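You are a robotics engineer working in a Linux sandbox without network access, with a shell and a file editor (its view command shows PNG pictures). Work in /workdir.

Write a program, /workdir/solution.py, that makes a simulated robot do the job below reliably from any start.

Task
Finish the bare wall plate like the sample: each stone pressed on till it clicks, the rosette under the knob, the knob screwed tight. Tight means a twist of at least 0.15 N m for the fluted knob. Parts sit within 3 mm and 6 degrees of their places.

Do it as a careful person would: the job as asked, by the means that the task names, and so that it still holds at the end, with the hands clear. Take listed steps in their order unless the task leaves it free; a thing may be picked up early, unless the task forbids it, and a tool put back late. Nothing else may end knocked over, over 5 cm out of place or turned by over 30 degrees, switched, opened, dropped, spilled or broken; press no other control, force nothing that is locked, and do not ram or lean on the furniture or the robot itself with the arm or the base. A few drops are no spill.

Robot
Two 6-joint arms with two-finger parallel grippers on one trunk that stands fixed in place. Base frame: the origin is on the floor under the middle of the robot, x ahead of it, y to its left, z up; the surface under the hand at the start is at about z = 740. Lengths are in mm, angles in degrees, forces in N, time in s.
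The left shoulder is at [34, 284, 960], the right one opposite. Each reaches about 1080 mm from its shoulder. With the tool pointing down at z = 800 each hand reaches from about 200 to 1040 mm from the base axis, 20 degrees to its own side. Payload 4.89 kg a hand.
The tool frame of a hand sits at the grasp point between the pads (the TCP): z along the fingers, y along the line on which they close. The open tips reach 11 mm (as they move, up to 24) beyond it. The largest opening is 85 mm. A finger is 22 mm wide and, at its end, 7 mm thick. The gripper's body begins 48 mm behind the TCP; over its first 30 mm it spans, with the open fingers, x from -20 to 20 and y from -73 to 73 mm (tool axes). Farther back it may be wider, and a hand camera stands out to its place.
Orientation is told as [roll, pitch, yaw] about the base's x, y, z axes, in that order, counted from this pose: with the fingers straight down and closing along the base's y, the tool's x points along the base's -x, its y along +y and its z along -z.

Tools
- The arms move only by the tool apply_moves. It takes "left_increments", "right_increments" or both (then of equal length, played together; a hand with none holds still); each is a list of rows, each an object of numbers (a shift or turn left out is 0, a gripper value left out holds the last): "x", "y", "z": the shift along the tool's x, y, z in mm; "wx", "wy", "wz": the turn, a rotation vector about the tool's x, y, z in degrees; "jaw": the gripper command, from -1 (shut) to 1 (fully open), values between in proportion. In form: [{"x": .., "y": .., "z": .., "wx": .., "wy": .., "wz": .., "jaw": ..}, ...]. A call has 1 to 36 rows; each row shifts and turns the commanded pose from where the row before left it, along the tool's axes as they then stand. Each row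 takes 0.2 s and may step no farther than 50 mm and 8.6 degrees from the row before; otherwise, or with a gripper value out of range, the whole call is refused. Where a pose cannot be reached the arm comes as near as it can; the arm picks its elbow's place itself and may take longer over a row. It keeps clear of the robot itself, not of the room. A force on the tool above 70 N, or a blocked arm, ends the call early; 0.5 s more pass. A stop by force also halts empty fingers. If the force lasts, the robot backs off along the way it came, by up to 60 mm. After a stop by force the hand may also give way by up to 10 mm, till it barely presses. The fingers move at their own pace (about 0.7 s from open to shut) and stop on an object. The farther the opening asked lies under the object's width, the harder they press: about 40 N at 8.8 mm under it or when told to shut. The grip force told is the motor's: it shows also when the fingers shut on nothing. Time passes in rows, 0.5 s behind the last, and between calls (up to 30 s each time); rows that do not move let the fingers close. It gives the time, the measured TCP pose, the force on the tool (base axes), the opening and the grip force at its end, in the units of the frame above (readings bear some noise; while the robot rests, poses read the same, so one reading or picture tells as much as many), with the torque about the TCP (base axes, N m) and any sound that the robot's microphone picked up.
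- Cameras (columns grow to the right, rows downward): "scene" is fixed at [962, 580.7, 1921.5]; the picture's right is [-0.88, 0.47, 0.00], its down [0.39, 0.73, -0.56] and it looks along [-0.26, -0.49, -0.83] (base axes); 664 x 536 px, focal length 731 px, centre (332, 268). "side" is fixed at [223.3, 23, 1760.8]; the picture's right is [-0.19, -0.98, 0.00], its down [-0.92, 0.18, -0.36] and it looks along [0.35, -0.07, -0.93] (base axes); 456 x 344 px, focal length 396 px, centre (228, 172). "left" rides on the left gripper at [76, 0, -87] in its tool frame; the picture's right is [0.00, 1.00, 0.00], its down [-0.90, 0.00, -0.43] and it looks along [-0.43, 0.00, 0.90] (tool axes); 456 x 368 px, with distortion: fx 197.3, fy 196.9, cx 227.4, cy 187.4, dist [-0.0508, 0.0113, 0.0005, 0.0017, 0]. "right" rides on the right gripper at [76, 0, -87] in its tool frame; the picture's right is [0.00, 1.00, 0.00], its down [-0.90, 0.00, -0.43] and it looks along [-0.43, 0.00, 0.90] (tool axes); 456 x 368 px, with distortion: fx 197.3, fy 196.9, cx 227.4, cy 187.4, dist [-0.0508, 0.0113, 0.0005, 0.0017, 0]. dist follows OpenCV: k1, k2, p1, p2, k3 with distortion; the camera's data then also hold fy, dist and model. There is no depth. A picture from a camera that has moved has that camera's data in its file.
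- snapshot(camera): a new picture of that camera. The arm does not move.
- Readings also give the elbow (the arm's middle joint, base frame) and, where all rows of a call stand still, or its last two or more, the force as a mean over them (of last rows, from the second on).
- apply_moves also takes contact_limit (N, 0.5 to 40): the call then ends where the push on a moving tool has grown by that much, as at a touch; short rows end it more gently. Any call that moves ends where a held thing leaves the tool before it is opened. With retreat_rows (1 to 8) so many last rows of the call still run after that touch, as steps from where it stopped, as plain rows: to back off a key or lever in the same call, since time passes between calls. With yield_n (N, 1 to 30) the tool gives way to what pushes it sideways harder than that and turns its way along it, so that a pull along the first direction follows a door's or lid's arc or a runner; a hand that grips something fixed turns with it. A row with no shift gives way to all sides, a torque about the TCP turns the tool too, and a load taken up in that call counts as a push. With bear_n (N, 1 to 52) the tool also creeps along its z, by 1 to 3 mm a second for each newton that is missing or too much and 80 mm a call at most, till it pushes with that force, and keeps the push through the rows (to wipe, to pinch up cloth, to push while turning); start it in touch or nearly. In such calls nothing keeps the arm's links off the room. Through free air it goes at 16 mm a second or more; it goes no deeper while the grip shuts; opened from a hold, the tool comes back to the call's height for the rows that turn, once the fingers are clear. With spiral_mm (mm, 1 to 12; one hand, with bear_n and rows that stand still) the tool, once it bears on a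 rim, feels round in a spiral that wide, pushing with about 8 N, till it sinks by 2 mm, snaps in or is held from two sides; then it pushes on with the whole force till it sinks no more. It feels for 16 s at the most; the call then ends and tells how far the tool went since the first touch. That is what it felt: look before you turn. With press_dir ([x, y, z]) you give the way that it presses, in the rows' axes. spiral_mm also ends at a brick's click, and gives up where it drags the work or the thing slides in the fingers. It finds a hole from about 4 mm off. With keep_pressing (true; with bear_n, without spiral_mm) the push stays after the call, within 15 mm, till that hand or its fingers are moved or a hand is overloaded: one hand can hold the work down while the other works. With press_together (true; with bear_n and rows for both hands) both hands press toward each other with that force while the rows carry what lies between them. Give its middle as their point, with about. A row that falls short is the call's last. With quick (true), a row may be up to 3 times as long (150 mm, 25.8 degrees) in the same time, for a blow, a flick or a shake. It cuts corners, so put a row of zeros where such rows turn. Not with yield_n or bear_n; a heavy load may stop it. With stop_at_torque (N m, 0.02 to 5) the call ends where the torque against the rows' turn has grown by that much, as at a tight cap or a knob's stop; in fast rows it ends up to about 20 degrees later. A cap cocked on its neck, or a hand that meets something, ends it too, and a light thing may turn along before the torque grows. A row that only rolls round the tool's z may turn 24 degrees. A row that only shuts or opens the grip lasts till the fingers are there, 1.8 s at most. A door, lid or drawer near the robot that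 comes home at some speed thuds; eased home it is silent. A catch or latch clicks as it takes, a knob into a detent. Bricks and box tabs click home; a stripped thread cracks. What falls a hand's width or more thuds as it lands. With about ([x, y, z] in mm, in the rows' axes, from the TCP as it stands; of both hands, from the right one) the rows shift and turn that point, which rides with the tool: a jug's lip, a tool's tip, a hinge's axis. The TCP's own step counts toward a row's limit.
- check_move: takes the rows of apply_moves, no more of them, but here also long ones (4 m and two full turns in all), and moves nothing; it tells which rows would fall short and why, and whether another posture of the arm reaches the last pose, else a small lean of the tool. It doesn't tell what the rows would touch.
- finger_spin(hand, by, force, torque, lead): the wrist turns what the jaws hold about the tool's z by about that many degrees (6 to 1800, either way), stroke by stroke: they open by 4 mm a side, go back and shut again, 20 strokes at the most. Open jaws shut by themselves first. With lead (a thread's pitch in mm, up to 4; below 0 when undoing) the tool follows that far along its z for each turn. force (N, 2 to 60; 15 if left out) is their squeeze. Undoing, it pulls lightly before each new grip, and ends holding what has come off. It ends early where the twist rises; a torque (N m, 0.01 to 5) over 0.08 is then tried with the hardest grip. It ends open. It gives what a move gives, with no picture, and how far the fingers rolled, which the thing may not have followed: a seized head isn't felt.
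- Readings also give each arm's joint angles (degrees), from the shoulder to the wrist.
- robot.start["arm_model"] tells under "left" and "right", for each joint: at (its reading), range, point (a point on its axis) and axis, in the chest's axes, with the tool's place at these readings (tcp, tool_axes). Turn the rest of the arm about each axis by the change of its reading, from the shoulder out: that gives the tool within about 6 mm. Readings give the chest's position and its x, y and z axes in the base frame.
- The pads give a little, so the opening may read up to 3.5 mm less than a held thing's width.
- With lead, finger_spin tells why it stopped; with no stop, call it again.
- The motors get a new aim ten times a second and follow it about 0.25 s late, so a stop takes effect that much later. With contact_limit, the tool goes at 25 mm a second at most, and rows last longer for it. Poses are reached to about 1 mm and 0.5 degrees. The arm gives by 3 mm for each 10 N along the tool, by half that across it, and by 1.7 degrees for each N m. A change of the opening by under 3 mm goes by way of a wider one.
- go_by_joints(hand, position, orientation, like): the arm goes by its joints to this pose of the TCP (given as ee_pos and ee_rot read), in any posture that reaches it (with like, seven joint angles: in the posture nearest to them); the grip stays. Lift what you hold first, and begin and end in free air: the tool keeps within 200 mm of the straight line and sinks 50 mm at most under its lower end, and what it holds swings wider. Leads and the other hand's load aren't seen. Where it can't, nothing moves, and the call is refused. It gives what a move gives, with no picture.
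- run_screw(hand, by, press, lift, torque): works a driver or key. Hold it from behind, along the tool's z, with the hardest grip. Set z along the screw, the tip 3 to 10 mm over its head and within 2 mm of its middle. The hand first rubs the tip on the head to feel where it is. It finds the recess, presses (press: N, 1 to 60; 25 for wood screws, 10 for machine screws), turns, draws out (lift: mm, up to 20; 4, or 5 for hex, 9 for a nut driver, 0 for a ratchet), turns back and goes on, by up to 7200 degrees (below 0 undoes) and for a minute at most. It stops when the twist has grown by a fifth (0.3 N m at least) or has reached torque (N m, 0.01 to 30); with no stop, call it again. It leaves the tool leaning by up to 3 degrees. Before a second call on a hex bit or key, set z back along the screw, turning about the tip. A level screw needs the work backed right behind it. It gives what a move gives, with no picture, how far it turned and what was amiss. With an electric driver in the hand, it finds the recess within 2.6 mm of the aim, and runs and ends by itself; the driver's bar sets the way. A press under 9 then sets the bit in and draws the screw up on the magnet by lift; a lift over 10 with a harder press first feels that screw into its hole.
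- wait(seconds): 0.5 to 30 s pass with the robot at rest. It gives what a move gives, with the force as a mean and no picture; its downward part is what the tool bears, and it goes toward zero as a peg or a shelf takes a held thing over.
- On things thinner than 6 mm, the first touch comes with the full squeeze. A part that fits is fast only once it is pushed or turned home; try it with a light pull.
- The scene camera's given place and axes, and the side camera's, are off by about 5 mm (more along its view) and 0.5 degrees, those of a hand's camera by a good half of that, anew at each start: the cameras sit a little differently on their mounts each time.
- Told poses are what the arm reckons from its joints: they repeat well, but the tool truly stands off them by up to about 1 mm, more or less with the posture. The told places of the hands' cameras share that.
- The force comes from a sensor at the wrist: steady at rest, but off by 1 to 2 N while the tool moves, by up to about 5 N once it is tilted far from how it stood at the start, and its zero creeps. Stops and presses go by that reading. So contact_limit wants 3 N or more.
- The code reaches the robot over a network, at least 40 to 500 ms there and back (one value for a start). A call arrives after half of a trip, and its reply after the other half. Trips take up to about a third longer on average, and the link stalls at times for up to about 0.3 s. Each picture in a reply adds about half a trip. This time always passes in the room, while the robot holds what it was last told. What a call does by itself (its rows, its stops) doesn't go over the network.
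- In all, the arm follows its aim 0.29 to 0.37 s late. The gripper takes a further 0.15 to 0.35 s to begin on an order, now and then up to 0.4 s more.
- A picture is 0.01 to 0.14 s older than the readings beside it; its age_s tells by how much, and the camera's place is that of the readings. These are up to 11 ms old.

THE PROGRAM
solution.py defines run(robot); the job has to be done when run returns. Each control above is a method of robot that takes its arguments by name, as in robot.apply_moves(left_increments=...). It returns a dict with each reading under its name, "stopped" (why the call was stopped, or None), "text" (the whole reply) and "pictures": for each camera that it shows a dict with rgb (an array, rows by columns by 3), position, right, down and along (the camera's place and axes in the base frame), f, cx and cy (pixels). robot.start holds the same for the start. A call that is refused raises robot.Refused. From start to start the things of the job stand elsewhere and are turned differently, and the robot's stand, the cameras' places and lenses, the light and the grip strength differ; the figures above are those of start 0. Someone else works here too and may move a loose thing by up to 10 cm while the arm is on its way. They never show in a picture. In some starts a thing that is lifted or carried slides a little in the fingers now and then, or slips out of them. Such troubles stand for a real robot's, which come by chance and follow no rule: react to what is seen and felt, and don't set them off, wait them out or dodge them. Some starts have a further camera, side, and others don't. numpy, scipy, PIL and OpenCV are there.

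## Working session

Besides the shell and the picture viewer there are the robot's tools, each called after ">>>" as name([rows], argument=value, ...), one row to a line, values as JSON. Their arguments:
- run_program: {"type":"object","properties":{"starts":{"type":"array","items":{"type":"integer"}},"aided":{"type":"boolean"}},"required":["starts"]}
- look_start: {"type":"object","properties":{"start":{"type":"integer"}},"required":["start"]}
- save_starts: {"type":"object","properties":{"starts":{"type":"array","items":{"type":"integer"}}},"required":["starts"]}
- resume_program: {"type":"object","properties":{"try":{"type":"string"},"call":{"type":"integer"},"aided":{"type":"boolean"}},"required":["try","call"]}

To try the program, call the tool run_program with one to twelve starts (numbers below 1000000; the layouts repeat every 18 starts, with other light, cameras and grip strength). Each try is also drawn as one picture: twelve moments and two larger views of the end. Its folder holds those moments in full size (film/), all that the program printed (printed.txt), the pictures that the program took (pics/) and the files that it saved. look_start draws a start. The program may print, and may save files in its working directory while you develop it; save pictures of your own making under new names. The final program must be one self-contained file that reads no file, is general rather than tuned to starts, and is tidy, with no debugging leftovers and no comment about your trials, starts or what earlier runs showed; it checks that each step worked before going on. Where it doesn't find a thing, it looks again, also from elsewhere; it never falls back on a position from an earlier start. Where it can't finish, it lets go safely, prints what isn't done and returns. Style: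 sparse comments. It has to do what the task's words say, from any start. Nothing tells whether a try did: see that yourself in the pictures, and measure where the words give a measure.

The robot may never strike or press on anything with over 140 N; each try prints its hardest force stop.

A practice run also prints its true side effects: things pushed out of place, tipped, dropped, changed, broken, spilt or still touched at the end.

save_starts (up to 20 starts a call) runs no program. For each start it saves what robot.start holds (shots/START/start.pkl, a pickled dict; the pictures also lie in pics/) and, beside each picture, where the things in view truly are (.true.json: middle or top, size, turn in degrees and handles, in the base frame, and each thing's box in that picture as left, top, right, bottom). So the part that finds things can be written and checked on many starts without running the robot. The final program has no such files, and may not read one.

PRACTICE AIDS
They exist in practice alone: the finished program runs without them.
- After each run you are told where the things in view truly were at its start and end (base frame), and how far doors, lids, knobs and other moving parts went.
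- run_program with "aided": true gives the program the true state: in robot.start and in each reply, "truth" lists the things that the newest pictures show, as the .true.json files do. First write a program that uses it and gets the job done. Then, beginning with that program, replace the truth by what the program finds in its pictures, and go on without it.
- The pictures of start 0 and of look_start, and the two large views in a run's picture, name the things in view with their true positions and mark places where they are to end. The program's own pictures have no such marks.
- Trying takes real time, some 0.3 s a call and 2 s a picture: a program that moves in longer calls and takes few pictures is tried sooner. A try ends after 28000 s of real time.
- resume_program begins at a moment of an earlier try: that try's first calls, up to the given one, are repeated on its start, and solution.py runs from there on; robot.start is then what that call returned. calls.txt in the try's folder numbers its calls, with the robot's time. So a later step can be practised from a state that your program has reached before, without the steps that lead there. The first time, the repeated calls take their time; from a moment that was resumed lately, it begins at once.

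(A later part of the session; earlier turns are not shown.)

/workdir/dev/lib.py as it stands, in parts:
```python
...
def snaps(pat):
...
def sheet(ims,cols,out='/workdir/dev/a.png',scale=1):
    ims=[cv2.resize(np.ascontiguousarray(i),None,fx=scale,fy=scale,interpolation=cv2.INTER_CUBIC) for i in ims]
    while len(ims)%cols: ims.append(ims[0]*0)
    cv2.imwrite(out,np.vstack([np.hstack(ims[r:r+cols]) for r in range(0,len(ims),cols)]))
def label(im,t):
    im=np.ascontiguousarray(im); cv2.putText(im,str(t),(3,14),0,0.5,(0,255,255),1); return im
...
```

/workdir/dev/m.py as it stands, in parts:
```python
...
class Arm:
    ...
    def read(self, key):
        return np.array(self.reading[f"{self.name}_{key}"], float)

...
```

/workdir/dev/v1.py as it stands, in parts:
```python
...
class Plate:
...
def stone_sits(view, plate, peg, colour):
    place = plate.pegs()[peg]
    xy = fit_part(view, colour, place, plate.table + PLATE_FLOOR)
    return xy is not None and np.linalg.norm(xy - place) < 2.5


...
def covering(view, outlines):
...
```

>>> run_program(starts=[0,2,3,4,7,9], aided=true)

```text
start 0: the program ran to its end; ended at 897 s after 370 calls; force stops 0; side effects: none; picture: runs/012_start0/film.png
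truly, at the start (base frame, mm): bare wall plate middle [647.0, -45.0, 753.0], turned -90.0 degrees; enamel rosette middle [559.0, 148.0, 745.0], turned -144.0 degrees; fluted knob middle [629.0, -346.0, 755.0], turned 160.0 degrees; green stone middle [701.0, 284.0, 749.0], turned 126.0 degrees; green stone middle [777.0, -254.0, 749.0], turned 159.0 degrees; green stone middle [737.0, 112.0, 749.0], turned 179.0 degrees; green stone middle [541.0, -259.0, 749.0], turned 90.0 degrees; red stone middle [760.0, 154.0, 749.0], turned 175.0 degrees; blue stone middle [889.0, 202.0, 749.0], turned -112.0 degrees; red stone middle [442.0, -253.0, 749.0], turned 46.0 degrees; blue stone middle [811.0, -95.0, 749.0], turned -100.0 degrees; red stone middle [518.0, 231.0, 749.0], turned 147.0 degrees; blue stone middle [453.0, 21.0, 749.0], turned 67.0 degrees; red stone middle [638.0, -259.0, 749.0], turned -170.0 degrees; blue stone middle [745.0, -382.0, 749.0], turned -118.0 degrees
truly, at the end (base frame, mm): bare wall plate middle [645.0, -45.0, 753.0], turned -90.0 degrees; enamel rosette middle [644.0, -45.0, 752.0], turned 179.0 degrees; fluted knob middle [645.0, -45.0, 772.0], turned 137.0 degrees; green stone middle [600.0, -45.0, 756.0], turned 120.0 degrees; green stone middle [690.0, -45.0, 756.0], turned 162.0 degrees; green stone middle [645.0, 0.0, 756.0], turned 167.0 degrees; green stone middle [645.0, -90.0, 756.0], turned 85.0 degrees; red stone middle [728.0, -45.0, 756.0], turned 176.0 degrees; blue stone middle [703.0, 14.0, 756.0], turned -68.0 degrees; red stone middle [562.0, -45.0, 756.0], turned 45.0 degrees; blue stone middle [703.0, -104.0, 756.0], turned -155.0 degrees; red stone middle [645.0, 38.0, 756.0], turned 53.0 degrees; blue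 stone middle [586.0, -104.0, 756.0], turned 110.0 degrees; red stone middle [645.0, -128.0, 756.0], turned -83.0 degrees; blue stone middle [586.0, 14.0, 756.0], turned -164.0 degrees
[80] Setback: the red stone was not seen on its peg.
[109] Setback: the red stone was not seen on its peg.
[138] Setback: the blue stone was not seen on its peg.
[165] Setback: the blue stone was not seen on its peg.
[184] Setback: the blue part left the fingers.
[205] Setback: a blue part lay on the plate.
[263] Setback: the red stone was not seen on its peg.
[333] petal -0.5437243151566538
[347] knob height 23.904823670725932
[357] twist 6.5 0.22999999999999998
[370] The plate is finished.
calls 370 real 1154

start 2: the program ran to its end; ended at 1091 s after 714 calls; force stops 0; side effects: none; picture: runs/012_start2/film.png
truly, at the start (base frame, mm): bare wall plate middle [653.0, -120.0, 753.0], turned 135.0 degrees; enamel rosette middle [896.0, -10.0, 745.0], turned 166.0 degrees; fluted knob middle [748.0, -403.0, 755.0], turned -31.0 degrees; green stone middle [747.0, 131.0, 749.0], turned -171.0 degrees; green stone middle [872.0, -223.0, 749.0], turned -41.0 degrees; green stone middle [679.0, 178.0, 749.0], turned -179.0 degrees; green stone middle [924.0, -193.0, 749.0], turned -154.0 degrees; red stone middle [609.0, 105.0, 749.0], turned 36.0 degrees; blue stone middle [823.0, 246.0, 749.0], turned 168.0 degrees; red stone middle [558.0, -378.0, 749.0], turned -174.0 degrees; blue stone middle [859.0, 87.0, 749.0], turned 23.0 degrees; red stone middle [819.0, 165.0, 749.0], turned 52.0 degrees; blue stone middle [919.0, -303.0, 749.0], turned -128.0 degrees; red stone middle [978.0, -301.0, 749.0], turned 35.0 degrees; blue stone middle [571.0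, -332.0, 749.0], turned 44.0 degrees
truly, at the end (base frame, mm): bare wall plate middle [652.0, -120.0, 753.0], turned 136.0 degrees; enamel rosette middle [896.0, -10.0, 745.0], turned 166.0 degrees; fluted knob middle [748.0, -403.0, 755.0], turned -31.0 degrees; green stone middle [620.0, -88.0, 756.0], turned -171.0 degrees; green stone middle [684.0, -88.0, 756.0], turned -42.0 degrees; green stone middle [621.0, -152.0, 756.0], turned 160.0 degrees; green stone middle [684.0, -151.0, 756.0], turned -163.0 degrees; red stone middle [593.0, -62.0, 756.0], turned -4.0 degrees; blue stone middle [651.0, -37.0, 756.0], turned 75.0 degrees; red stone middle [648.0, -133.0, 759.0], turned 23.0 degrees; blue stone middle [653.0, -203.0, 756.0], turned -69.0 degrees; red stone middle [594.0, -179.0, 756.0], turned 96.0 degrees; blue stone middle [735.0, -119.0, 756.0], turned -128.0 degrees; red stone middle [712.0, -178.0, 756.0], turned -11.0 degrees; blue stone middle [569.0, -121.0, 756.0], turned 44.0 degrees
[74] Setback: the red part left the fingers.
[117] Setback: the blue stone was not seen on its peg.
[151] Setback: the green part left the fingers.
[172] Setback: a green part lay on the plate.
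[231] Setback: the red stone was not seen on its peg.
[260] Setback: the red stone was not seen on its peg.
[303] Setback: the blue stone was not seen on its peg.
[344] Setback: no loose red part was seen on the table.
[385] Setback: no loose red part was seen on the table.
[426] Setback: no loose red part was seen on the table.
[467] Setback: no loose red part was seen on the table.
[508] Setback: no loose red part was seen on the table.
[549] Setback: no loose red part was seen on the table.
[590] Setback: no loose red part was seen on the table.
[631] Setback: no loose red part was seen on the table.
[672] Setback: no loose red part was seen on the table.
[713] Setback: no loose red part was seen on the table.
[714] Not done: 1 of the stones, the rosette, the knob.
calls 714 real 1429

start 3: the program ran to its end; ended at 1032 s after 697 calls; force stops 0; side effects: none; picture: runs/012_start3/film.png
truly, at the start (base frame, mm): bare wall plate middle [813.0, 113.0, 753.0], turned 1.0 degrees; enamel rosette middle [638.0, 231.0, 745.0], turned 89.0 degrees; fluted knob middle [516.0, -127.0, 755.0], turned 98.0 degrees; green stone middle [654.0, 179.0, 749.0], turned -150.0 degrees; green stone middle [673.0, -78.0, 749.0], turned 169.0 degrees; green stone middle [632.0, -16.0, 749.0], turned -153.0 degrees; green stone middle [734.0, -276.0, 749.0], turned 101.0 degrees; red stone middle [846.0, 290.0, 749.0], turned -51.0 degrees; blue stone middle [788.0, 290.0, 749.0], turned 148.0 degrees; red stone middle [902.0, -137.0, 749.0], turned 0.0 degrees; blue stone middle [963.0, 318.0, 749.0], turned 172.0 degrees; red stone middle [562.0, 224.0, 749.0], turned 167.0 degrees; blue stone middle [872.0, -46.0, 749.0], turned 37.0 degrees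; red stone middle [560.0, 53.0, 749.0], turned -113.0 degrees; blue stone middle [826.0, -75.0, 749.0], turned -42.0 degrees
truly, at the end (base frame, mm): bare wall plate middle [812.0, 113.0, 753.0], turned 1.0 degrees; enamel rosette middle [638.0, 231.0, 745.0], turned 89.0 degrees; fluted knob middle [516.0, -127.0, 755.0], turned 98.0 degrees; green stone middle [812.0, 68.0, 756.0], turned 155.0 degrees; green stone middle [811.0, 158.0, 756.0], turned 174.0 degrees; green stone middle [857.0, 114.0, 756.0], turned -163.0 degrees; green stone middle [767.0, 113.0, 756.0], turned 103.0 degrees; red stone middle [883.0, 193.0, 762.0], turned -20.0 degrees; blue stone middle [869.0, 173.0, 756.0], turned -167.0 degrees; red stone middle [813.0, 30.0, 756.0], turned 87.0 degrees; blue stone middle [871.0, 56.0, 756.0], turned 121.0 degrees; red stone middle [729.0, 112.0, 756.0], turned 163.0 degrees; blue stone middle [752.0, 171.0, 756.0], turned 1.0 degrees; red stone middle [810.0, 196.0, 756.0], turned 153.0 degrees; blue stone middle [754.0, 54.0, 756.0], turned -2.0 degrees
[40] Setback: the fingers did not get hold of the green part.
[45] Setback: the green part is no longer where it was seen.
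[94] Setback: the blue stone was not seen on its peg.
[158] Setback: the red part left the fingers.
[185] Setback: the red stone was not seen on its peg.
[214] Setback: the red stone was not seen on its peg.
[253] Setback: the blue part left the fingers.
[325] Setback: no loose red part was seen on the table.
[365] Setback: no loose red part was seen on the table.
[406] Setback: no loose red part was seen on the table.
[447] Setback: no loose red part was seen on the table.
[488] Setback: no loose red part was seen on the table.
[529] Setback: no loose red part was seen on the table.
[571] Setback: no loose red part was seen on the table.
[612] Setback: no loose red part was seen on the table.
[654] Setback: no loose red part was seen on the table.
[696] Setback: no loose red part was seen on the table.
[697] Not done: 1 of the stones, the rosette, the knob.
calls 697 real 1373

start 4: the program ran to its end; ended at 708 s after 334 calls; force stops 0; side effects: none; picture: runs/012_start4/film.png
truly, at the start (base frame, mm): bare wall plate middle [765.0, -30.0, 753.0], turned -86.0 degrees; enamel rosette middle [712.0, 341.0, 745.0], turned -22.0 degrees; fluted knob middle [837.0, -251.0, 755.0], turned 5.0 degrees; green stone middle [791.0, 173.0, 749.0], turned -31.0 degrees; green stone middle [771.0, -324.0, 749.0], turned 127.0 degrees; green stone middle [858.0, 201.0, 749.0], turned -35.0 degrees; green stone middle [888.0, -222.0, 749.0], turned -97.0 degrees; red stone middle [590.0, 165.0, 749.0], turned -163.0 degrees; blue stone middle [898.0, 270.0, 749.0], turned -85.0 degrees; red stone middle [721.0, -285.0, 749.0], turned 150.0 degrees; blue stone middle [548.0, 294.0, 749.0], turned 162.0 degrees; red stone middle [942.0,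 242.0, 749.0], turned 10.0 degrees; blue stone middle [554.0, -191.0, 749.0], turned 78.0 degrees; red stone middle [638.0, -259.0, 749.0], turned 155.0 degrees; blue stone middle [705.0, -219.0, 749.0], turned -6.0 degrees
truly, at the end (base frame, mm): bare wall plate middle [762.0, -30.0, 753.0], turned -86.0 degrees; enamel rosette middle [762.0, -31.0, 752.0], turned -64.0 degrees; fluted knob middle [762.0, -30.0, 772.0], turned -13.0 degrees; green stone middle [718.0, -33.0, 756.0], turned -24.0 degrees; green stone middle [766.0, -75.0, 756.0], turned 130.0 degrees; green stone middle [759.0, 15.0, 756.0], turned -35.0 degrees; green stone middle [807.0, -27.0, 756.0], turned -98.0 degrees; red stone middle [845.0, -25.0, 756.0], turned -161.0 degrees; blue stone middle [817.0, 32.0, 756.0], turned -25.0 degrees; red stone middle [768.0, -113.0, 756.0], turned -116.0 degrees; blue stone middle [700.0, 24.0, 756.0], turned 123.0 degrees; red stone middle [757.0, 52.0, 756.0], turned -75.0 degrees; blue stone middle [708.0, -93.0, 756.0], turned 125.0 degrees; red stone middle [680.0, -36.0, 756.0], turned 157.0 degrees; blue stone middle [825.0, -85.0, 756.0], turned -52.0 degrees
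[97] Setback: the red stone was not seen on its peg.
[124] Setback: the red stone was not seen on its peg.
[152] Setback: the blue stone was not seen on its peg.
[225] Setback: the red stone was not seen on its peg.
[252] Setback: the blue stone was not seen on its peg.
[297] petal -0.24719020546890036
[311] knob height 24.30322499076692
[321] twist 6.5 0.31
[334] The plate is finished.
calls 334 real 959

start 7: the program ran to its end; ended at 1227 s after 571 calls; force stops 0; side effects: none; picture: runs/012_start7/film.png
truly, at the start (base frame, mm): bare wall plate middle [713.0, 19.0, 753.0], turned -83.0 degrees; enamel rosette middle [633.0, 200.0, 745.0], turned -97.0 degrees; fluted knob middle [830.0, -259.0, 755.0], turned -126.0 degrees; green stone middle [660.0, 325.0, 749.0], turned -115.0 degrees; green stone middle [673.0, -390.0, 749.0], turned 114.0 degrees; green stone middle [496.0, 32.0, 749.0], turned -10.0 degrees; green stone middle [750.0, -151.0, 749.0], turned 84.0 degrees; red stone middle [867.0, 243.0, 749.0], turned -69.0 degrees; blue stone middle [702.0, 288.0, 749.0], turned -66.0 degrees; red stone middle [652.0, -215.0, 749.0], turned 51.0 degrees; blue stone middle [769.0, 198.0, 749.0], turned 156.0 degrees; red stone middle [897.0, -150.0, 749.0], turned 106.0 degrees; blue stone middle [541.0, 106.0, 749.0], turned -30.0 degrees; red stone middle [685.0, -275.0, 749.0], turned 85.0 degrees; blue stone middle [477.0, -169.0, 749.0], turned 154.0 degrees
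truly, at the end (base frame, mm): bare wall plate middle [712.0, 16.0, 753.0], turned -83.0 degrees; enamel rosette middle [712.0, 16.0, 752.0], turned -129.0 degrees; fluted knob middle [712.0, 16.0, 772.0], turned -146.0 degrees; green stone middle [707.0, 61.0, 756.0], turned -107.0 degrees; green stone middle [668.0, 11.0, 756.0], turned 105.0 degrees; green stone middle [757.0, 22.0, 756.0], turned -15.0 degrees; green stone middle [718.0, -28.0, 756.0], turned 82.0 degrees; red stone middle [702.0, 99.0, 756.0], turned -161.0 degrees; blue stone middle [647.0, 68.0, 756.0], turned -112.0 degrees; red stone middle [630.0, 6.0, 756.0], turned 60.0 degrees; blue stone middle [764.0, 82.0, 756.0], turned -149.0 degrees; red stone middle [795.0, 26.0, 756.0], turned 58.0 degrees; blue stone middle [778.0, -35.0, 756.0], turned -73.0 degrees; red stone middle [722.0, -66.0, 756.0], turned -179.0 degrees; blue stone middle [661.0, -49.0, 756.0], turned -152.0 degrees
[96] Setback: the red stone was not seen on its peg.
[125] Setback: the red stone was not seen on its peg.
[154] Setback: the blue stone was not seen on its peg.
[228] Setback: the red stone was not seen on its peg.
[272] Setback: the blue stone was not seen on its peg.
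[300] petal -0.5377577295487939
[315] knob height 24.20419277965277
[325] twist 6.5 -0.009999999999999998
[330] twist 7.980555555555556 0.02
[335] twist 8.480555555555556 -0.11
[340] twist 8.980555555555556 0.019999999999999997
[345] twist 9.86111111111111 0.06999999999999999
[350] twist 10.36111111111111 0.09
[352] Setback: the knob did not get tight.
[368] Setback: the knob part is no longer where it was seen.
[398] Setback: no loose knob part was seen on the table.
[438] Setback: no loose knob part was seen on the table.
[452] Setback: the knob part is no longer where it was seen.
[456] Setback: the knob part is no longer where it was seen.
[486] Setback: no loose knob part was seen on the table.
[526] Setback: no loose knob part was seen on the table.
[540] Setback: the knob part is no longer where it was seen.
[570] Setback: no loose knob part was seen on the table.
[571] Not done: the knob.
calls 571 real 1611

start 9: the program ran to its end; ended at 1057 s after 666 calls; force stops 0; side effects: none; picture: runs/012_start9/film.png
truly, at the start (base frame, mm): bare wall plate middle [704.0, 3.0, 753.0], turned -87.0 degrees; enamel rosette middle [637.0, 265.0, 745.0], turned 63.0 degrees; fluted knob middle [536.0, -120.0, 755.0], turned -156.0 degrees; green stone middle [579.0, 327.0, 749.0], turned -46.0 degrees; green stone middle [805.0, -210.0, 749.0], turned 36.0 degrees; green stone middle [565.0, 248.0, 749.0], turned 94.0 degrees; green stone middle [866.0, -145.0, 749.0], turned 113.0 degrees; red stone middle [762.0, 253.0, 749.0], turned -45.0 degrees; blue stone middle [882.0, 230.0, 749.0], turned -83.0 degrees; red stone middle [446.0, 64.0, 749.0], turned -77.0 degrees; blue stone middle [503.0, 6.0, 749.0], turned -79.0 degrees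; red stone middle [568.0, 186.0, 749.0], turned 154.0 degrees; blue stone middle [606.0, -271.0, 749.0], turned -36.0 degrees; red stone middle [684.0, -223.0, 749.0], turned 52.0 degrees; blue stone middle [511.0, -179.0, 749.0], turned -96.0 degrees
truly, at the end (base frame, mm): bare wall plate middle [702.0, 3.0, 753.0], turned -87.0 degrees; enamel rosette middle [637.0, 265.0, 745.0], turned 63.0 degrees; fluted knob middle [536.0, -120.0, 755.0], turned -156.0 degrees; green stone middle [657.0, 0.0, 756.0], turned -50.0 degrees; green stone middle [705.0, -42.0, 756.0], turned 37.0 degrees; green stone middle [699.0, 48.0, 756.0], turned 92.0 degrees; green stone middle [747.0, 5.0, 756.0], turned 74.0 degrees; red stone middle [785.0, 8.0, 756.0], turned -45.0 degrees; blue stone middle [764.0, -52.0, 756.0], turned -58.0 degrees; red stone middle [707.0, -80.0, 756.0], turned 20.0 degrees; blue stone middle [640.0, 58.0, 756.0], turned -120.0 degrees; red stone middle [697.0, 86.0, 756.0], turned 69.0 degrees; blue stone middle [647.0, -59.0, 756.0], turned 10.0 degrees; red stone middle [619.0, -2.0, 756.0], turned 48.0 degrees; blue stone middle [757.0, 65.0, 756.0], turned -47.0 degrees
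[79] Setback: the red stone was not seen on its peg.
[106] Setback: the red stone was not seen on its peg.
[133] Setback: the blue stone was not seen on its peg.
[208] Setback: the red stone was not seen on its peg.
[265] Setback: the blue stone was not seen on its peg.
[305] Setback: no loose rosette part was seen on the table.
[345] Setback: no loose rosette part was seen on the table.
[385] Setback: no loose rosette part was seen on the table.
[425] Setback: no loose rosette part was seen on the table.
[465] Setback: no loose rosette part was seen on the table.
[505] Setback: no loose rosette part was seen on the table.
[545] Setback: no loose rosette part was seen on the table.
[585] Setback: no loose rosette part was seen on the table.
[625] Setback: no loose rosette part was seen on the table.
[665] Setback: no loose rosette part was seen on the table.
[666] Not done: the rosette, the knob.
calls 666 real 1305
```

```bash
cd /workdir; sed -n '/^31[3-9] /,/^352 /p' runs/012_start7/log.txt | cut -c1-215 | sed 's/the commanded.*//' | head -30; grep -A12 "knob height" runs/012_start4/log.txt | cut -c1-200
```

```text
313 480.7 r screw_knob/start_knob/come_close [714.3, 16.2, 800.2] [0.1, 0.0, 4.1] F [-0.4, -0.3, -0.7] Tz -0.01 w 23.7 21.1  
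314 481.6 r start_knob/come_close/settle [713.0, 16.2, 799.9] [-0.3, 0.3, 3.6] F [-0.5, -0.1, -1.2] Tz 0.0 w 23.7 20.9  
315 482.8 r screw_knob/start_knob [713.0, 16.3, 795.2] [0.0, 0.0, 3.6] F [0.1, -0.3, 0.3] Tz -0.03 w 23.7 20.4 STOP 1 (right hand): the force on the tool changed by as much as was asked; 
PRINT knob height 24.2
316 533.5 r screw_knob [712.4, 16.4, 793.9] [0.0, 0.7, 3.7] F [0.3, -0.6, -0.4] Tz -0.01 w 35.6 0.2  {'fingers rolled': 720.0, 'strokes': 6}
317 534.4 r screw_knob [713.0, 15.9, 792.7] [-0.3, 0.3, 3.7] F [-0.2, -0.1, -0.2] Tz -0.03 w 35.6 0.2  
318 585.4 r screw_knob [712.6, 16.4, 791.9] [-0.9, 0.0, 3.8] F [-0.1, -0.4, -0.2] Tz -0.02 w 35.6 0.0  {'fingers rolled': 720.0, 'strokes': 6}
319 586.4 r screw_knob [712.4, 15.9, 791.0] [-0.4, -0.3, 3.8] F [0.1, -0.4, -0.1] Tz -0.03 w 35.6 0.1  
320 637.6 r screw_knob [713.2, 16.2, 789.8] [-0.9, -0.9, 3.9] F [-0.7, -0.4, -0.3] Tz -0.02 w 35.6 0.0  {'fingers rolled': 720.0, 'strokes': 6}
321 638.5 r screw_knob [713.1, 16.2, 788.7] [0.1, -0.3, 3.9] F [-0.4, -0.1, -0.2] Tz -0.02 w 35.6 0.0  
322 669.5 r screw_knob [712.5, 16.4, 788.8] [0.0, -0.3, 5.8] F [-0.4, -0.3, -0.3] Tz 0.0 w 35.6 0.0 it turns too hard, or the strokes slip, at about 0.22 N m {'fingers rolled': 137.0, 'strokes': 4}
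323 670.4 r screw_knob [712.5, 16.4, 788.9] [0.0, -0.3, 4.1] F [-0.2, -0.4, 0.2] Tz -0.03 w 35.6 0.1  
324 671.9 r screw_knob/grip [712.5, 16.4, 789.0] [0.0, -0.3, 4.0] F [-0.5, -0.3, 0.3] Tz -0.03 w 23.9 20.8  
325 677.0 r screw_knob [712.5, 16.4, 789.0] [0.1, 0.1, -6.0] F [-0.5, -0.5, 0.1] Tz -0.02 w 23.7 20.8 STOP 11 (right hand): the torque grew by the amount asked; 
PRINT twist 6.5 -0.01
326 678.5 r screw_knob/grip [712.5, 16.4, 789.0] [0.1, 0.1, -6.0] F [-0.3, -0.4, -0.1] Tz 0.0 w 30.8 0.0  
327 743.9 r screw_knob [712.7, 16.3, 788.7] [-0.1, 0.1, -10.3] F [-0.4, -0.3, 0.3] Tz -0.04 w 36.8 0.0 the twist at the wrist rose to the torque asked for {'fingers rolled': 533.0, 'strokes': 8}
328 745.2 r screw_knob [712.7, 16.3, 788.7] [-0.1, 0.1, 4.2] F [-0.2, -0.2, 0.2] Tz -0.02 w 36.8 0.0  
329 746.7 r screw_knob/grip [712.7, 16.4, 788.7] [-0.1, 0.1, 4.2] F [0.5, -0.1, 0.0] Tz -0.02 w 23.9 20.8  
330 753.0 r screw_knob [712.6, 16.3, 788.7] [-0.1, 0.1, -10.1] F [-0.7, 0.0, 0.1] Tz -0.04 w 23.7 21.0 STOP 15 (right hand): the torque grew by the amount asked; 
PRINT twist 7.98 0.02
331 754.5 r screw_knob/grip [712.6, 16.3, 788.7] [-0.1, 0.1, -10.1] F [-0.2, -0.2, 0.1] Tz -0.02 w 30.8 0.1  
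332 782.5 r screw_knob [712.5, 16.4, 788.5] [0.0, 0.1, 30.7] F [-0.8, -0.4, 0.4] Tz -0.04 w 35.6 0.0 the twist at the wrist rose to the torque asked for {'fingers rolled': 121.0, 'strokes': 4}
333 784.0 r screw_knob [713.2, 15.9, 789.6] [0.0, 0.2, 3.6] F [-0.3, -0.2, 0.3] Tz -0.03 w 35.6 0.0  
334 785.7 r screw_knob/grip [713.2, 16.2, 789.6] [0.0, 0.1, 3.7] F [0.2, 1.6, 0.5] Tz 0.01 w 23.9 20.7  
335 792.9 r screw_knob [712.9, 16.0, 789.5] [0.0, 0.2, -16.0] F [-0.5, -0.6, 0.4] Tz 0.12 w 23.9 20.7  
PRINT twist 8.48 -0.11
336 794.4 r screw_knob/grip [712.9, 16.0, 789.5] [0.0, 0.2, -16.5] F [-0.6, 0.0, 0.4] Tz -0.01 w 30.8 0.0  
337 822.4 r screw_knob [712.5, 16.5, 789.5] [-0.1, 0.2, 41.0] F [-0.6, -0.3, 0.0] Tz -0.02 w 35.6 0.3 the twist at the wrist rose to the torque asked for {'fingers rolled': 112.0, 'strokes': 4}
338 824.3 r screw_knob [713.2, 16.0, 788.5] [-0.1, 0.2, 3.7] F [-0.4, 0.0, 0.0] Tz -0.02 w 35.6 0.1  
PRINT knob height 24.3
312 558.1 r screw_knob [763.1, -30.3, 793.2] [-0.4, 0.8, -0.6] F [0.5, 0.5, -0.9] Tz 0.0 w 35.5 0.1  {'fingers rolled': 720.0, 'strokes': 6}
313 559.2 r screw_knob [763.7, -31.2, 793.0] [0.0, 0.4, -1.1] F [0.3, 0.7, -0.5] Tz 0.0 w 35.5 0.0  
314 612.2 r screw_knob [762.6, -30.3, 792.1] [-0.9, 0.1, -0.9] F [0.5, 0.4, -0.6] Tz -0.01 w 35.5 0.0  {'fingers rolled': 720.0, 'strokes': 6}
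315 613.2 r screw_knob [764.2, -30.3, 790.7] [-0.2, 0.0, -0.9] F [0.1, 0.4, -0.7] Tz 0.01 w 35.5 0.0  
316 666.5 r screw_knob [762.3, -30.1, 788.9] [-0.6, -0.3, -0.6] F [0.0, 0.1, -0.5] Tz 0.0 w 35.5 0.1  {'fingers rolled': 720.0, 'strokes': 6}
317 667.6 r screw_knob [763.7, -30.4, 788.7] [-0.2, 0.0, -1.1] F [0.2, 0.6, -0.7] Tz 0.0 w 35.5 0.0  
318 681.0 r screw_knob [763.7, -30.6, 788.8] [-0.1, 0.1, -22.2] F [-0.3, 0.4, -0.7] Tz 0.01 w 35.5 0.0 the twist at the wrist rose to the torque asked for {'fingers rolled': 7.0, 'strokes': 2}
319 682.7 r screw_knob [763.7, -30.6, 788.7] [-0.1, 0.1, -0.8] F [0.4, 0.5, -0.5] Tz -0.01 w 35.5 0.1  
320 684.4 r screw_knob/grip [763.7, -30.4, 788.8] [0.0, 0.1, -0.7] F [1.6, 2.2, -0.6] Tz 0.06 w 23.5 34.5  
321 685.9 r screw_knob [763.7, -30.4, 788.8] [0.0, 0.1, -3.3] F [0.1, 0.7, -0.4] Tz -0.25 w 23.5 34.8 STOP 4 (right hand): the torque grew by the amount asked; the commanded pose is now the measured o
PRINT twist 6.5 0.31
322 687.5 r screw_knob/grip [763.7, -30.4, 788.8] [0.0, 0.1, -2.6] F [0.4, 0.3, -0.6] Tz 0.0 w 31.7 0.0  
```

```bash
cd /workdir; cat > dev/t18.py <<'E'
exec(open('/workdir/dev/lib.py').read())
ims=[]
def add(d,t=''): 
    im=d['view'].rgb[...,::-1].copy(); m=covering(d['view'],d['view'].hiding); im[m]=im[m]//2+np.array([40,0,40],np.uint8); ims.append(label(im,f"{d['run']} {d['i']} {d['who']} {t}"))
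n=0
for d in snaps('012_start0'):
    if d['who'][:2]==['set_stone','view_plate']:
        peg=list(d['stones'])[-1]; p=Plate(**d['plate'])
        if not stone_sits(d['view'],p,peg,d['stones'][peg]) and n<2: add(d); n+=1
for r in ('012_start2','012_start3'):
    L=[d for d in snaps(r) if d['who'][:2]==['inspect','plate_views']][-4:]
    for d in L[:3]: add(d)
for d in snaps('012_start9'):
    if d['i']==2: add(d)
sheet(ims,3)
E
python3 dev/t18.py
```

```text
(no output)
```

View /workdir/dev/a.png

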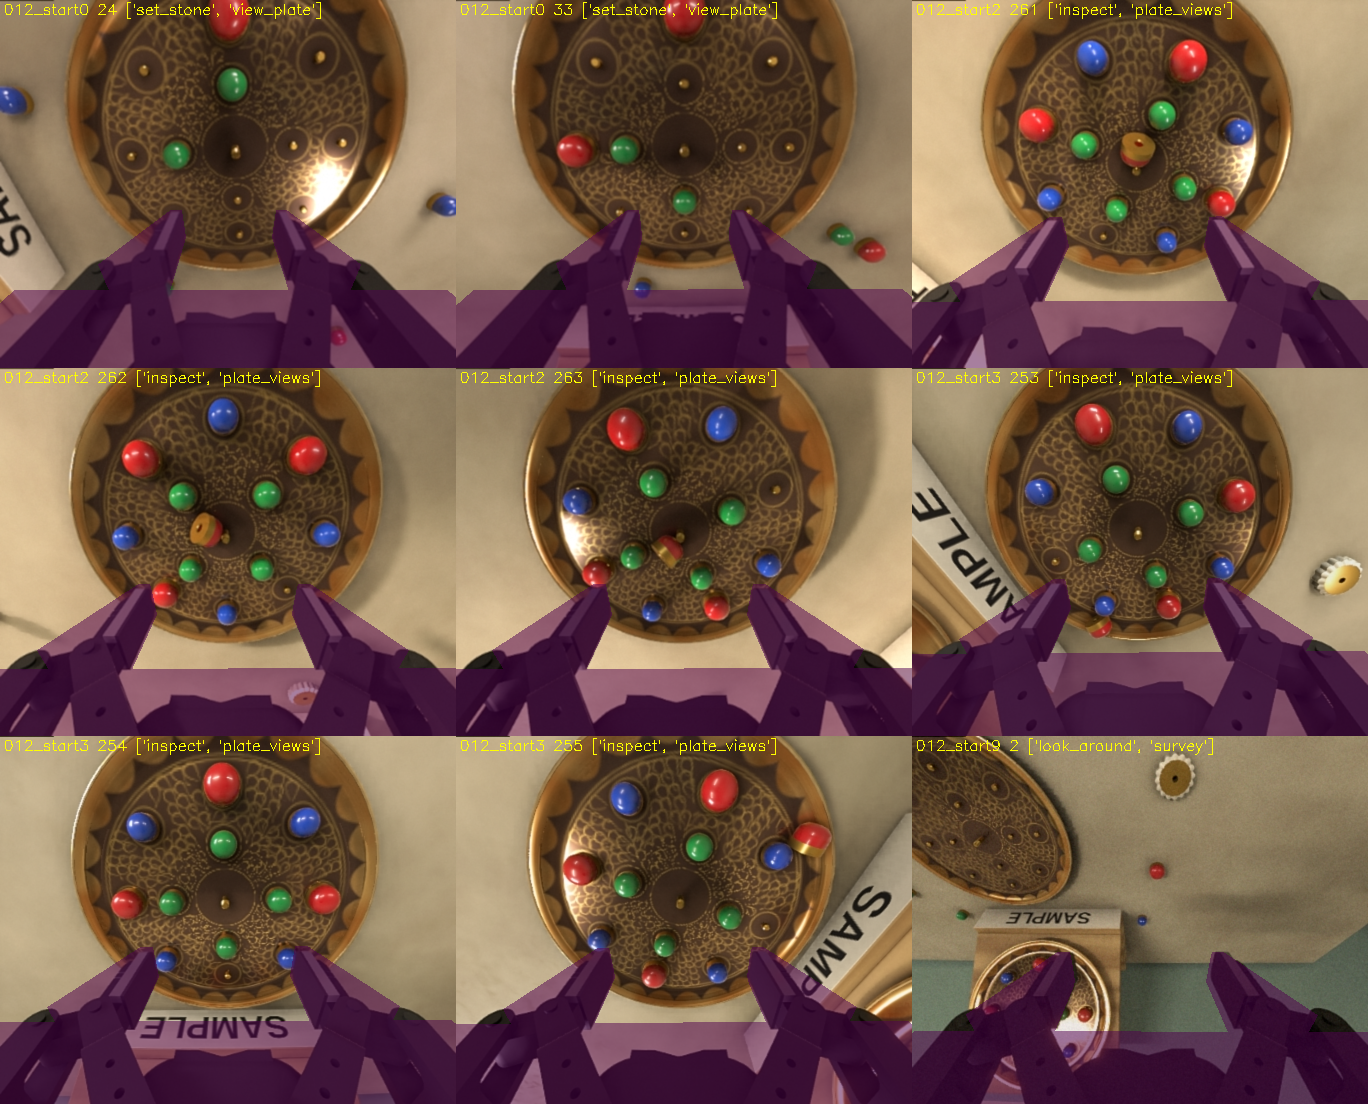

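```bash
cd /workdir; ls; cat mk.sh; wc -l dev/*.py; cat dev/v0.py
```

```text
dev
mk.sh
pics
runs
shots
solution.py
start0
#!/bin/bash
cd /workdir
if [ "$1" = final ]; then cat dev/v0.py dev/v1.py dev/m.py > solution.py; else cat dev/v0.py dev/v1.py dev/m.py dev/dbg.py $1 > solution.py; fi
python3 -m py_compile solution.py && rm -rf __pycache__; python3 -m pyflakes solution.py 2>/dev/null; wc -l solution.py
    39 dev/base.py
    26 dev/cam.py
    10 dev/data.py
    60 dev/dbg.py
    23 dev/lib.py
   776 dev/m.py
    24 dev/mont.py
    30 dev/t1.py
    19 dev/t10.py
    17 dev/t11.py
    15 dev/t12.py
    10 dev/t13.py
    13 dev/t14.py
    18 dev/t15.py
    10 dev/t16.py
    28 dev/t17.py
    15 dev/t18.py
    16 dev/t2.py
    11 dev/t3.py
    19 dev/t4.py
    13 dev/t5.py
    30 dev/t6.py
    18 dev/t7.py
    35 dev/t8.py
    21 dev/t9.py
    15 dev/tile.py
    97 dev/v0.py
   552 dev/v1.py
    37 dev/x_drop.py
  1997 total
"""Finishes the bare wall plate like the sample: stones, then rosette, then knob.

Lengths are in mm, angles in degrees, forces in N, all in the base frame unless said otherwise.
"""
from dataclasses import dataclass

import cv2
import numpy as np
from scipy.ndimage import gaussian_filter1d
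from scipy.optimize import least_squares, linear_sum_assignment
from scipy.spatial.transform import Rotation

UP = np.array([0.0, 0.0, 1.0])
TOOL_DOWN = np.diag([-1.0, 1.0, -1.0])
TABLE = 740.0

# The plate; heights count from the table.
PLATE_RADIUS, PLATE_FLOOR, RIM_INSIDE, RIM_TOP = 126.0, 7.0, 105.0, 16.0
PEG_TOP, STUD_TOP = 13.0, 26.0
PEG_RING, STUD_RING = 13.8, 26.0
PEG_POLAR = ([(45.0, a) for a in range(0, 360, 90)] + [(83.0, a) for a in range(0, 360, 90)]
             + [(83.0, a) for a in range(45, 360, 90)])
PEGS = np.array([[r * np.cos(np.radians(a)), r * np.sin(np.radians(a))] for r, a in PEG_POLAR])
STUD = len(PEGS)  # its number among the engraved rings

# The easel: the sample's stones lie in a leaning plane whose middle is set back from the label.
SAMPLE_HEIGHT, SAMPLE_LEAN, SAMPLE_SETBACK = 181.0, 30.0, 62.0
EASEL_HALF_WIDTH, EASEL_DEPTH, EASEL_HEIGHT = 138.0, 190.0, 325.0

COLOURS = ("red", "green", "blue")
PLAIN, GOLD, GLASS = 0, 1, 2
PETAL_PITCH = 22.5
KNOB_START, KNOB_SEAT, THREAD_PITCH = 23.7, 17.6, 1.0

# The arms, and the hand in tool axes.
WRIST_OFFSET, WRIST_LINK, WRIST_RADIUS, TOOL_LENGTH = 127.0, 100.0, 60.0, 242.0
MIN_STRETCH, MAX_STRETCH, EASY_REACH = 180.0, 800.0, 880.0
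FULL_OPENING, FINGER_HALF_WIDTH = 85.0, 11.0
FINGER_THICKNESS = ((0, 7), (6, 8), (12, 10), (20, 14), (28, 19), (45, 28))  # by distance from the tip
GRIPPER_BODY = np.array([[x, y, z] for x in (-20, 20) for y in (-73, 73) for z in (-48, -78)], float)
HAND_POINTS = np.array([[x * dx, y * dy, z] for dx in (-1, 0, 1) for dy in (-1, 0, 1) for x, y, z in (
    (11, 30, 24), (15, 55, -15), (20, 73, -48), (20, 73, -78), (65, 45, -105), (65, 45, -150), (50, 50, -220),
    (55, 55, -300))] + [[100, y, z] for y in (-25, 25) for z in (-75, -115)], float)

# The way of working.
PARK = np.array([430.0, 520.0, 960.0])
MAIN_SURVEY = ((520, 230, 0), (680, 230, 25))  # x, y to the hand's side, lean
WIDER_SURVEY = ((450, 430, 0), (680, 450, 25), (700, 40, 25), (430, 60, 0))
PLATE_VIEWS = ((70, 0, 20, 85), (0, 0, 20, 85), (-70, 0, 20, 85), (0, 25, -10, 75))  # yaw, lean, beyond, height
LEANS, TIPPING_LEANS = (0, 10, 17, 24, 30), (-45, 35)
LIFT, PICK_SPARE, RELEASE_SPARE = 48.0, 12.0, 7.0
AMPLE_ROOM, BULK_MARGIN = 7.0, 10.0
TOUCH, TUG, PRESS = 5.0, 3.5, 14.0
TIGHTEN, TIGHT = 0.24, 0.19  # N m
MAX_SETBACKS = 10


def swept(profile, foot, axis=UP):
    """Points on the surface that a profile of (height, radius) pairs sweeps about an axis."""
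    u = np.cross(axis, [0.6, 0.0, 0.8])
    u = u / np.linalg.norm(u)
    a = np.radians(np.arange(0, 360, 7.5))[:, None]
    circle = np.cos(a) * u + np.sin(a) * np.cross(axis, u)
    return np.vstack([foot + z * axis + r * circle for z, r in profile])


def dome(radius, shoulder, top):
    return tuple((shoulder + (top - shoulder) * np.sin(a), radius * np.cos(a)) for a in np.linspace(0, np.pi / 2, 7))


@dataclass(frozen=True)
class Shape:
    radius: float
    height: float
    grip: float = 0.0  # height of the finger tips over its foot when it is held
    feature: tuple = ()  # the profile by which it is located
    pieces: tuple = ()  # material and profile of its lower and its upper piece

    def hull(self, foot, margin=0.0):
        return swept(((0, self.radius + margin), (self.height, self.radius + margin)), foot)


def stone_shape(radius, glass_radius):
    glass = ((5.8, glass_radius),) + dome(glass_radius, 9.0, 17.7)
    return Shape(radius, 18.0, 2.0, glass, ((GOLD, ((0, radius - 0.3), (5.8, radius - 0.3))), (GLASS, glass)))


KNOB_FOOT = ((0.5, 9.6), (11.0, 7.5))
KNOB_HEAD = ((11.0, 11.4), (17.0, 11.4), (21.0, 10.2), (24.5, 7.3), (27.0, 4.0), (28.5, 0.0))
SHAPES = {
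    "red": stone_shape(12.5, 11.9),
    "green": stone_shape(10.0, 9.2),
    "blue": stone_shape(10.0, 9.4),
    "rosette": Shape(22.0, 10.6, 1.5, ((10.6, 3.0),), ((PLAIN, ((0, 22), (8, 22), (10.6, 17))), (GOLD, ((10.6, 17),)))),
    "knob": Shape(12.0, 29.0, 7.0, KNOB_FOOT + KNOB_HEAD, ((GOLD, KNOB_FOOT), (GOLD, KNOB_HEAD))),
}
PLATE_SHAPE = Shape(PLATE_RADIUS, RIM_TOP)
```

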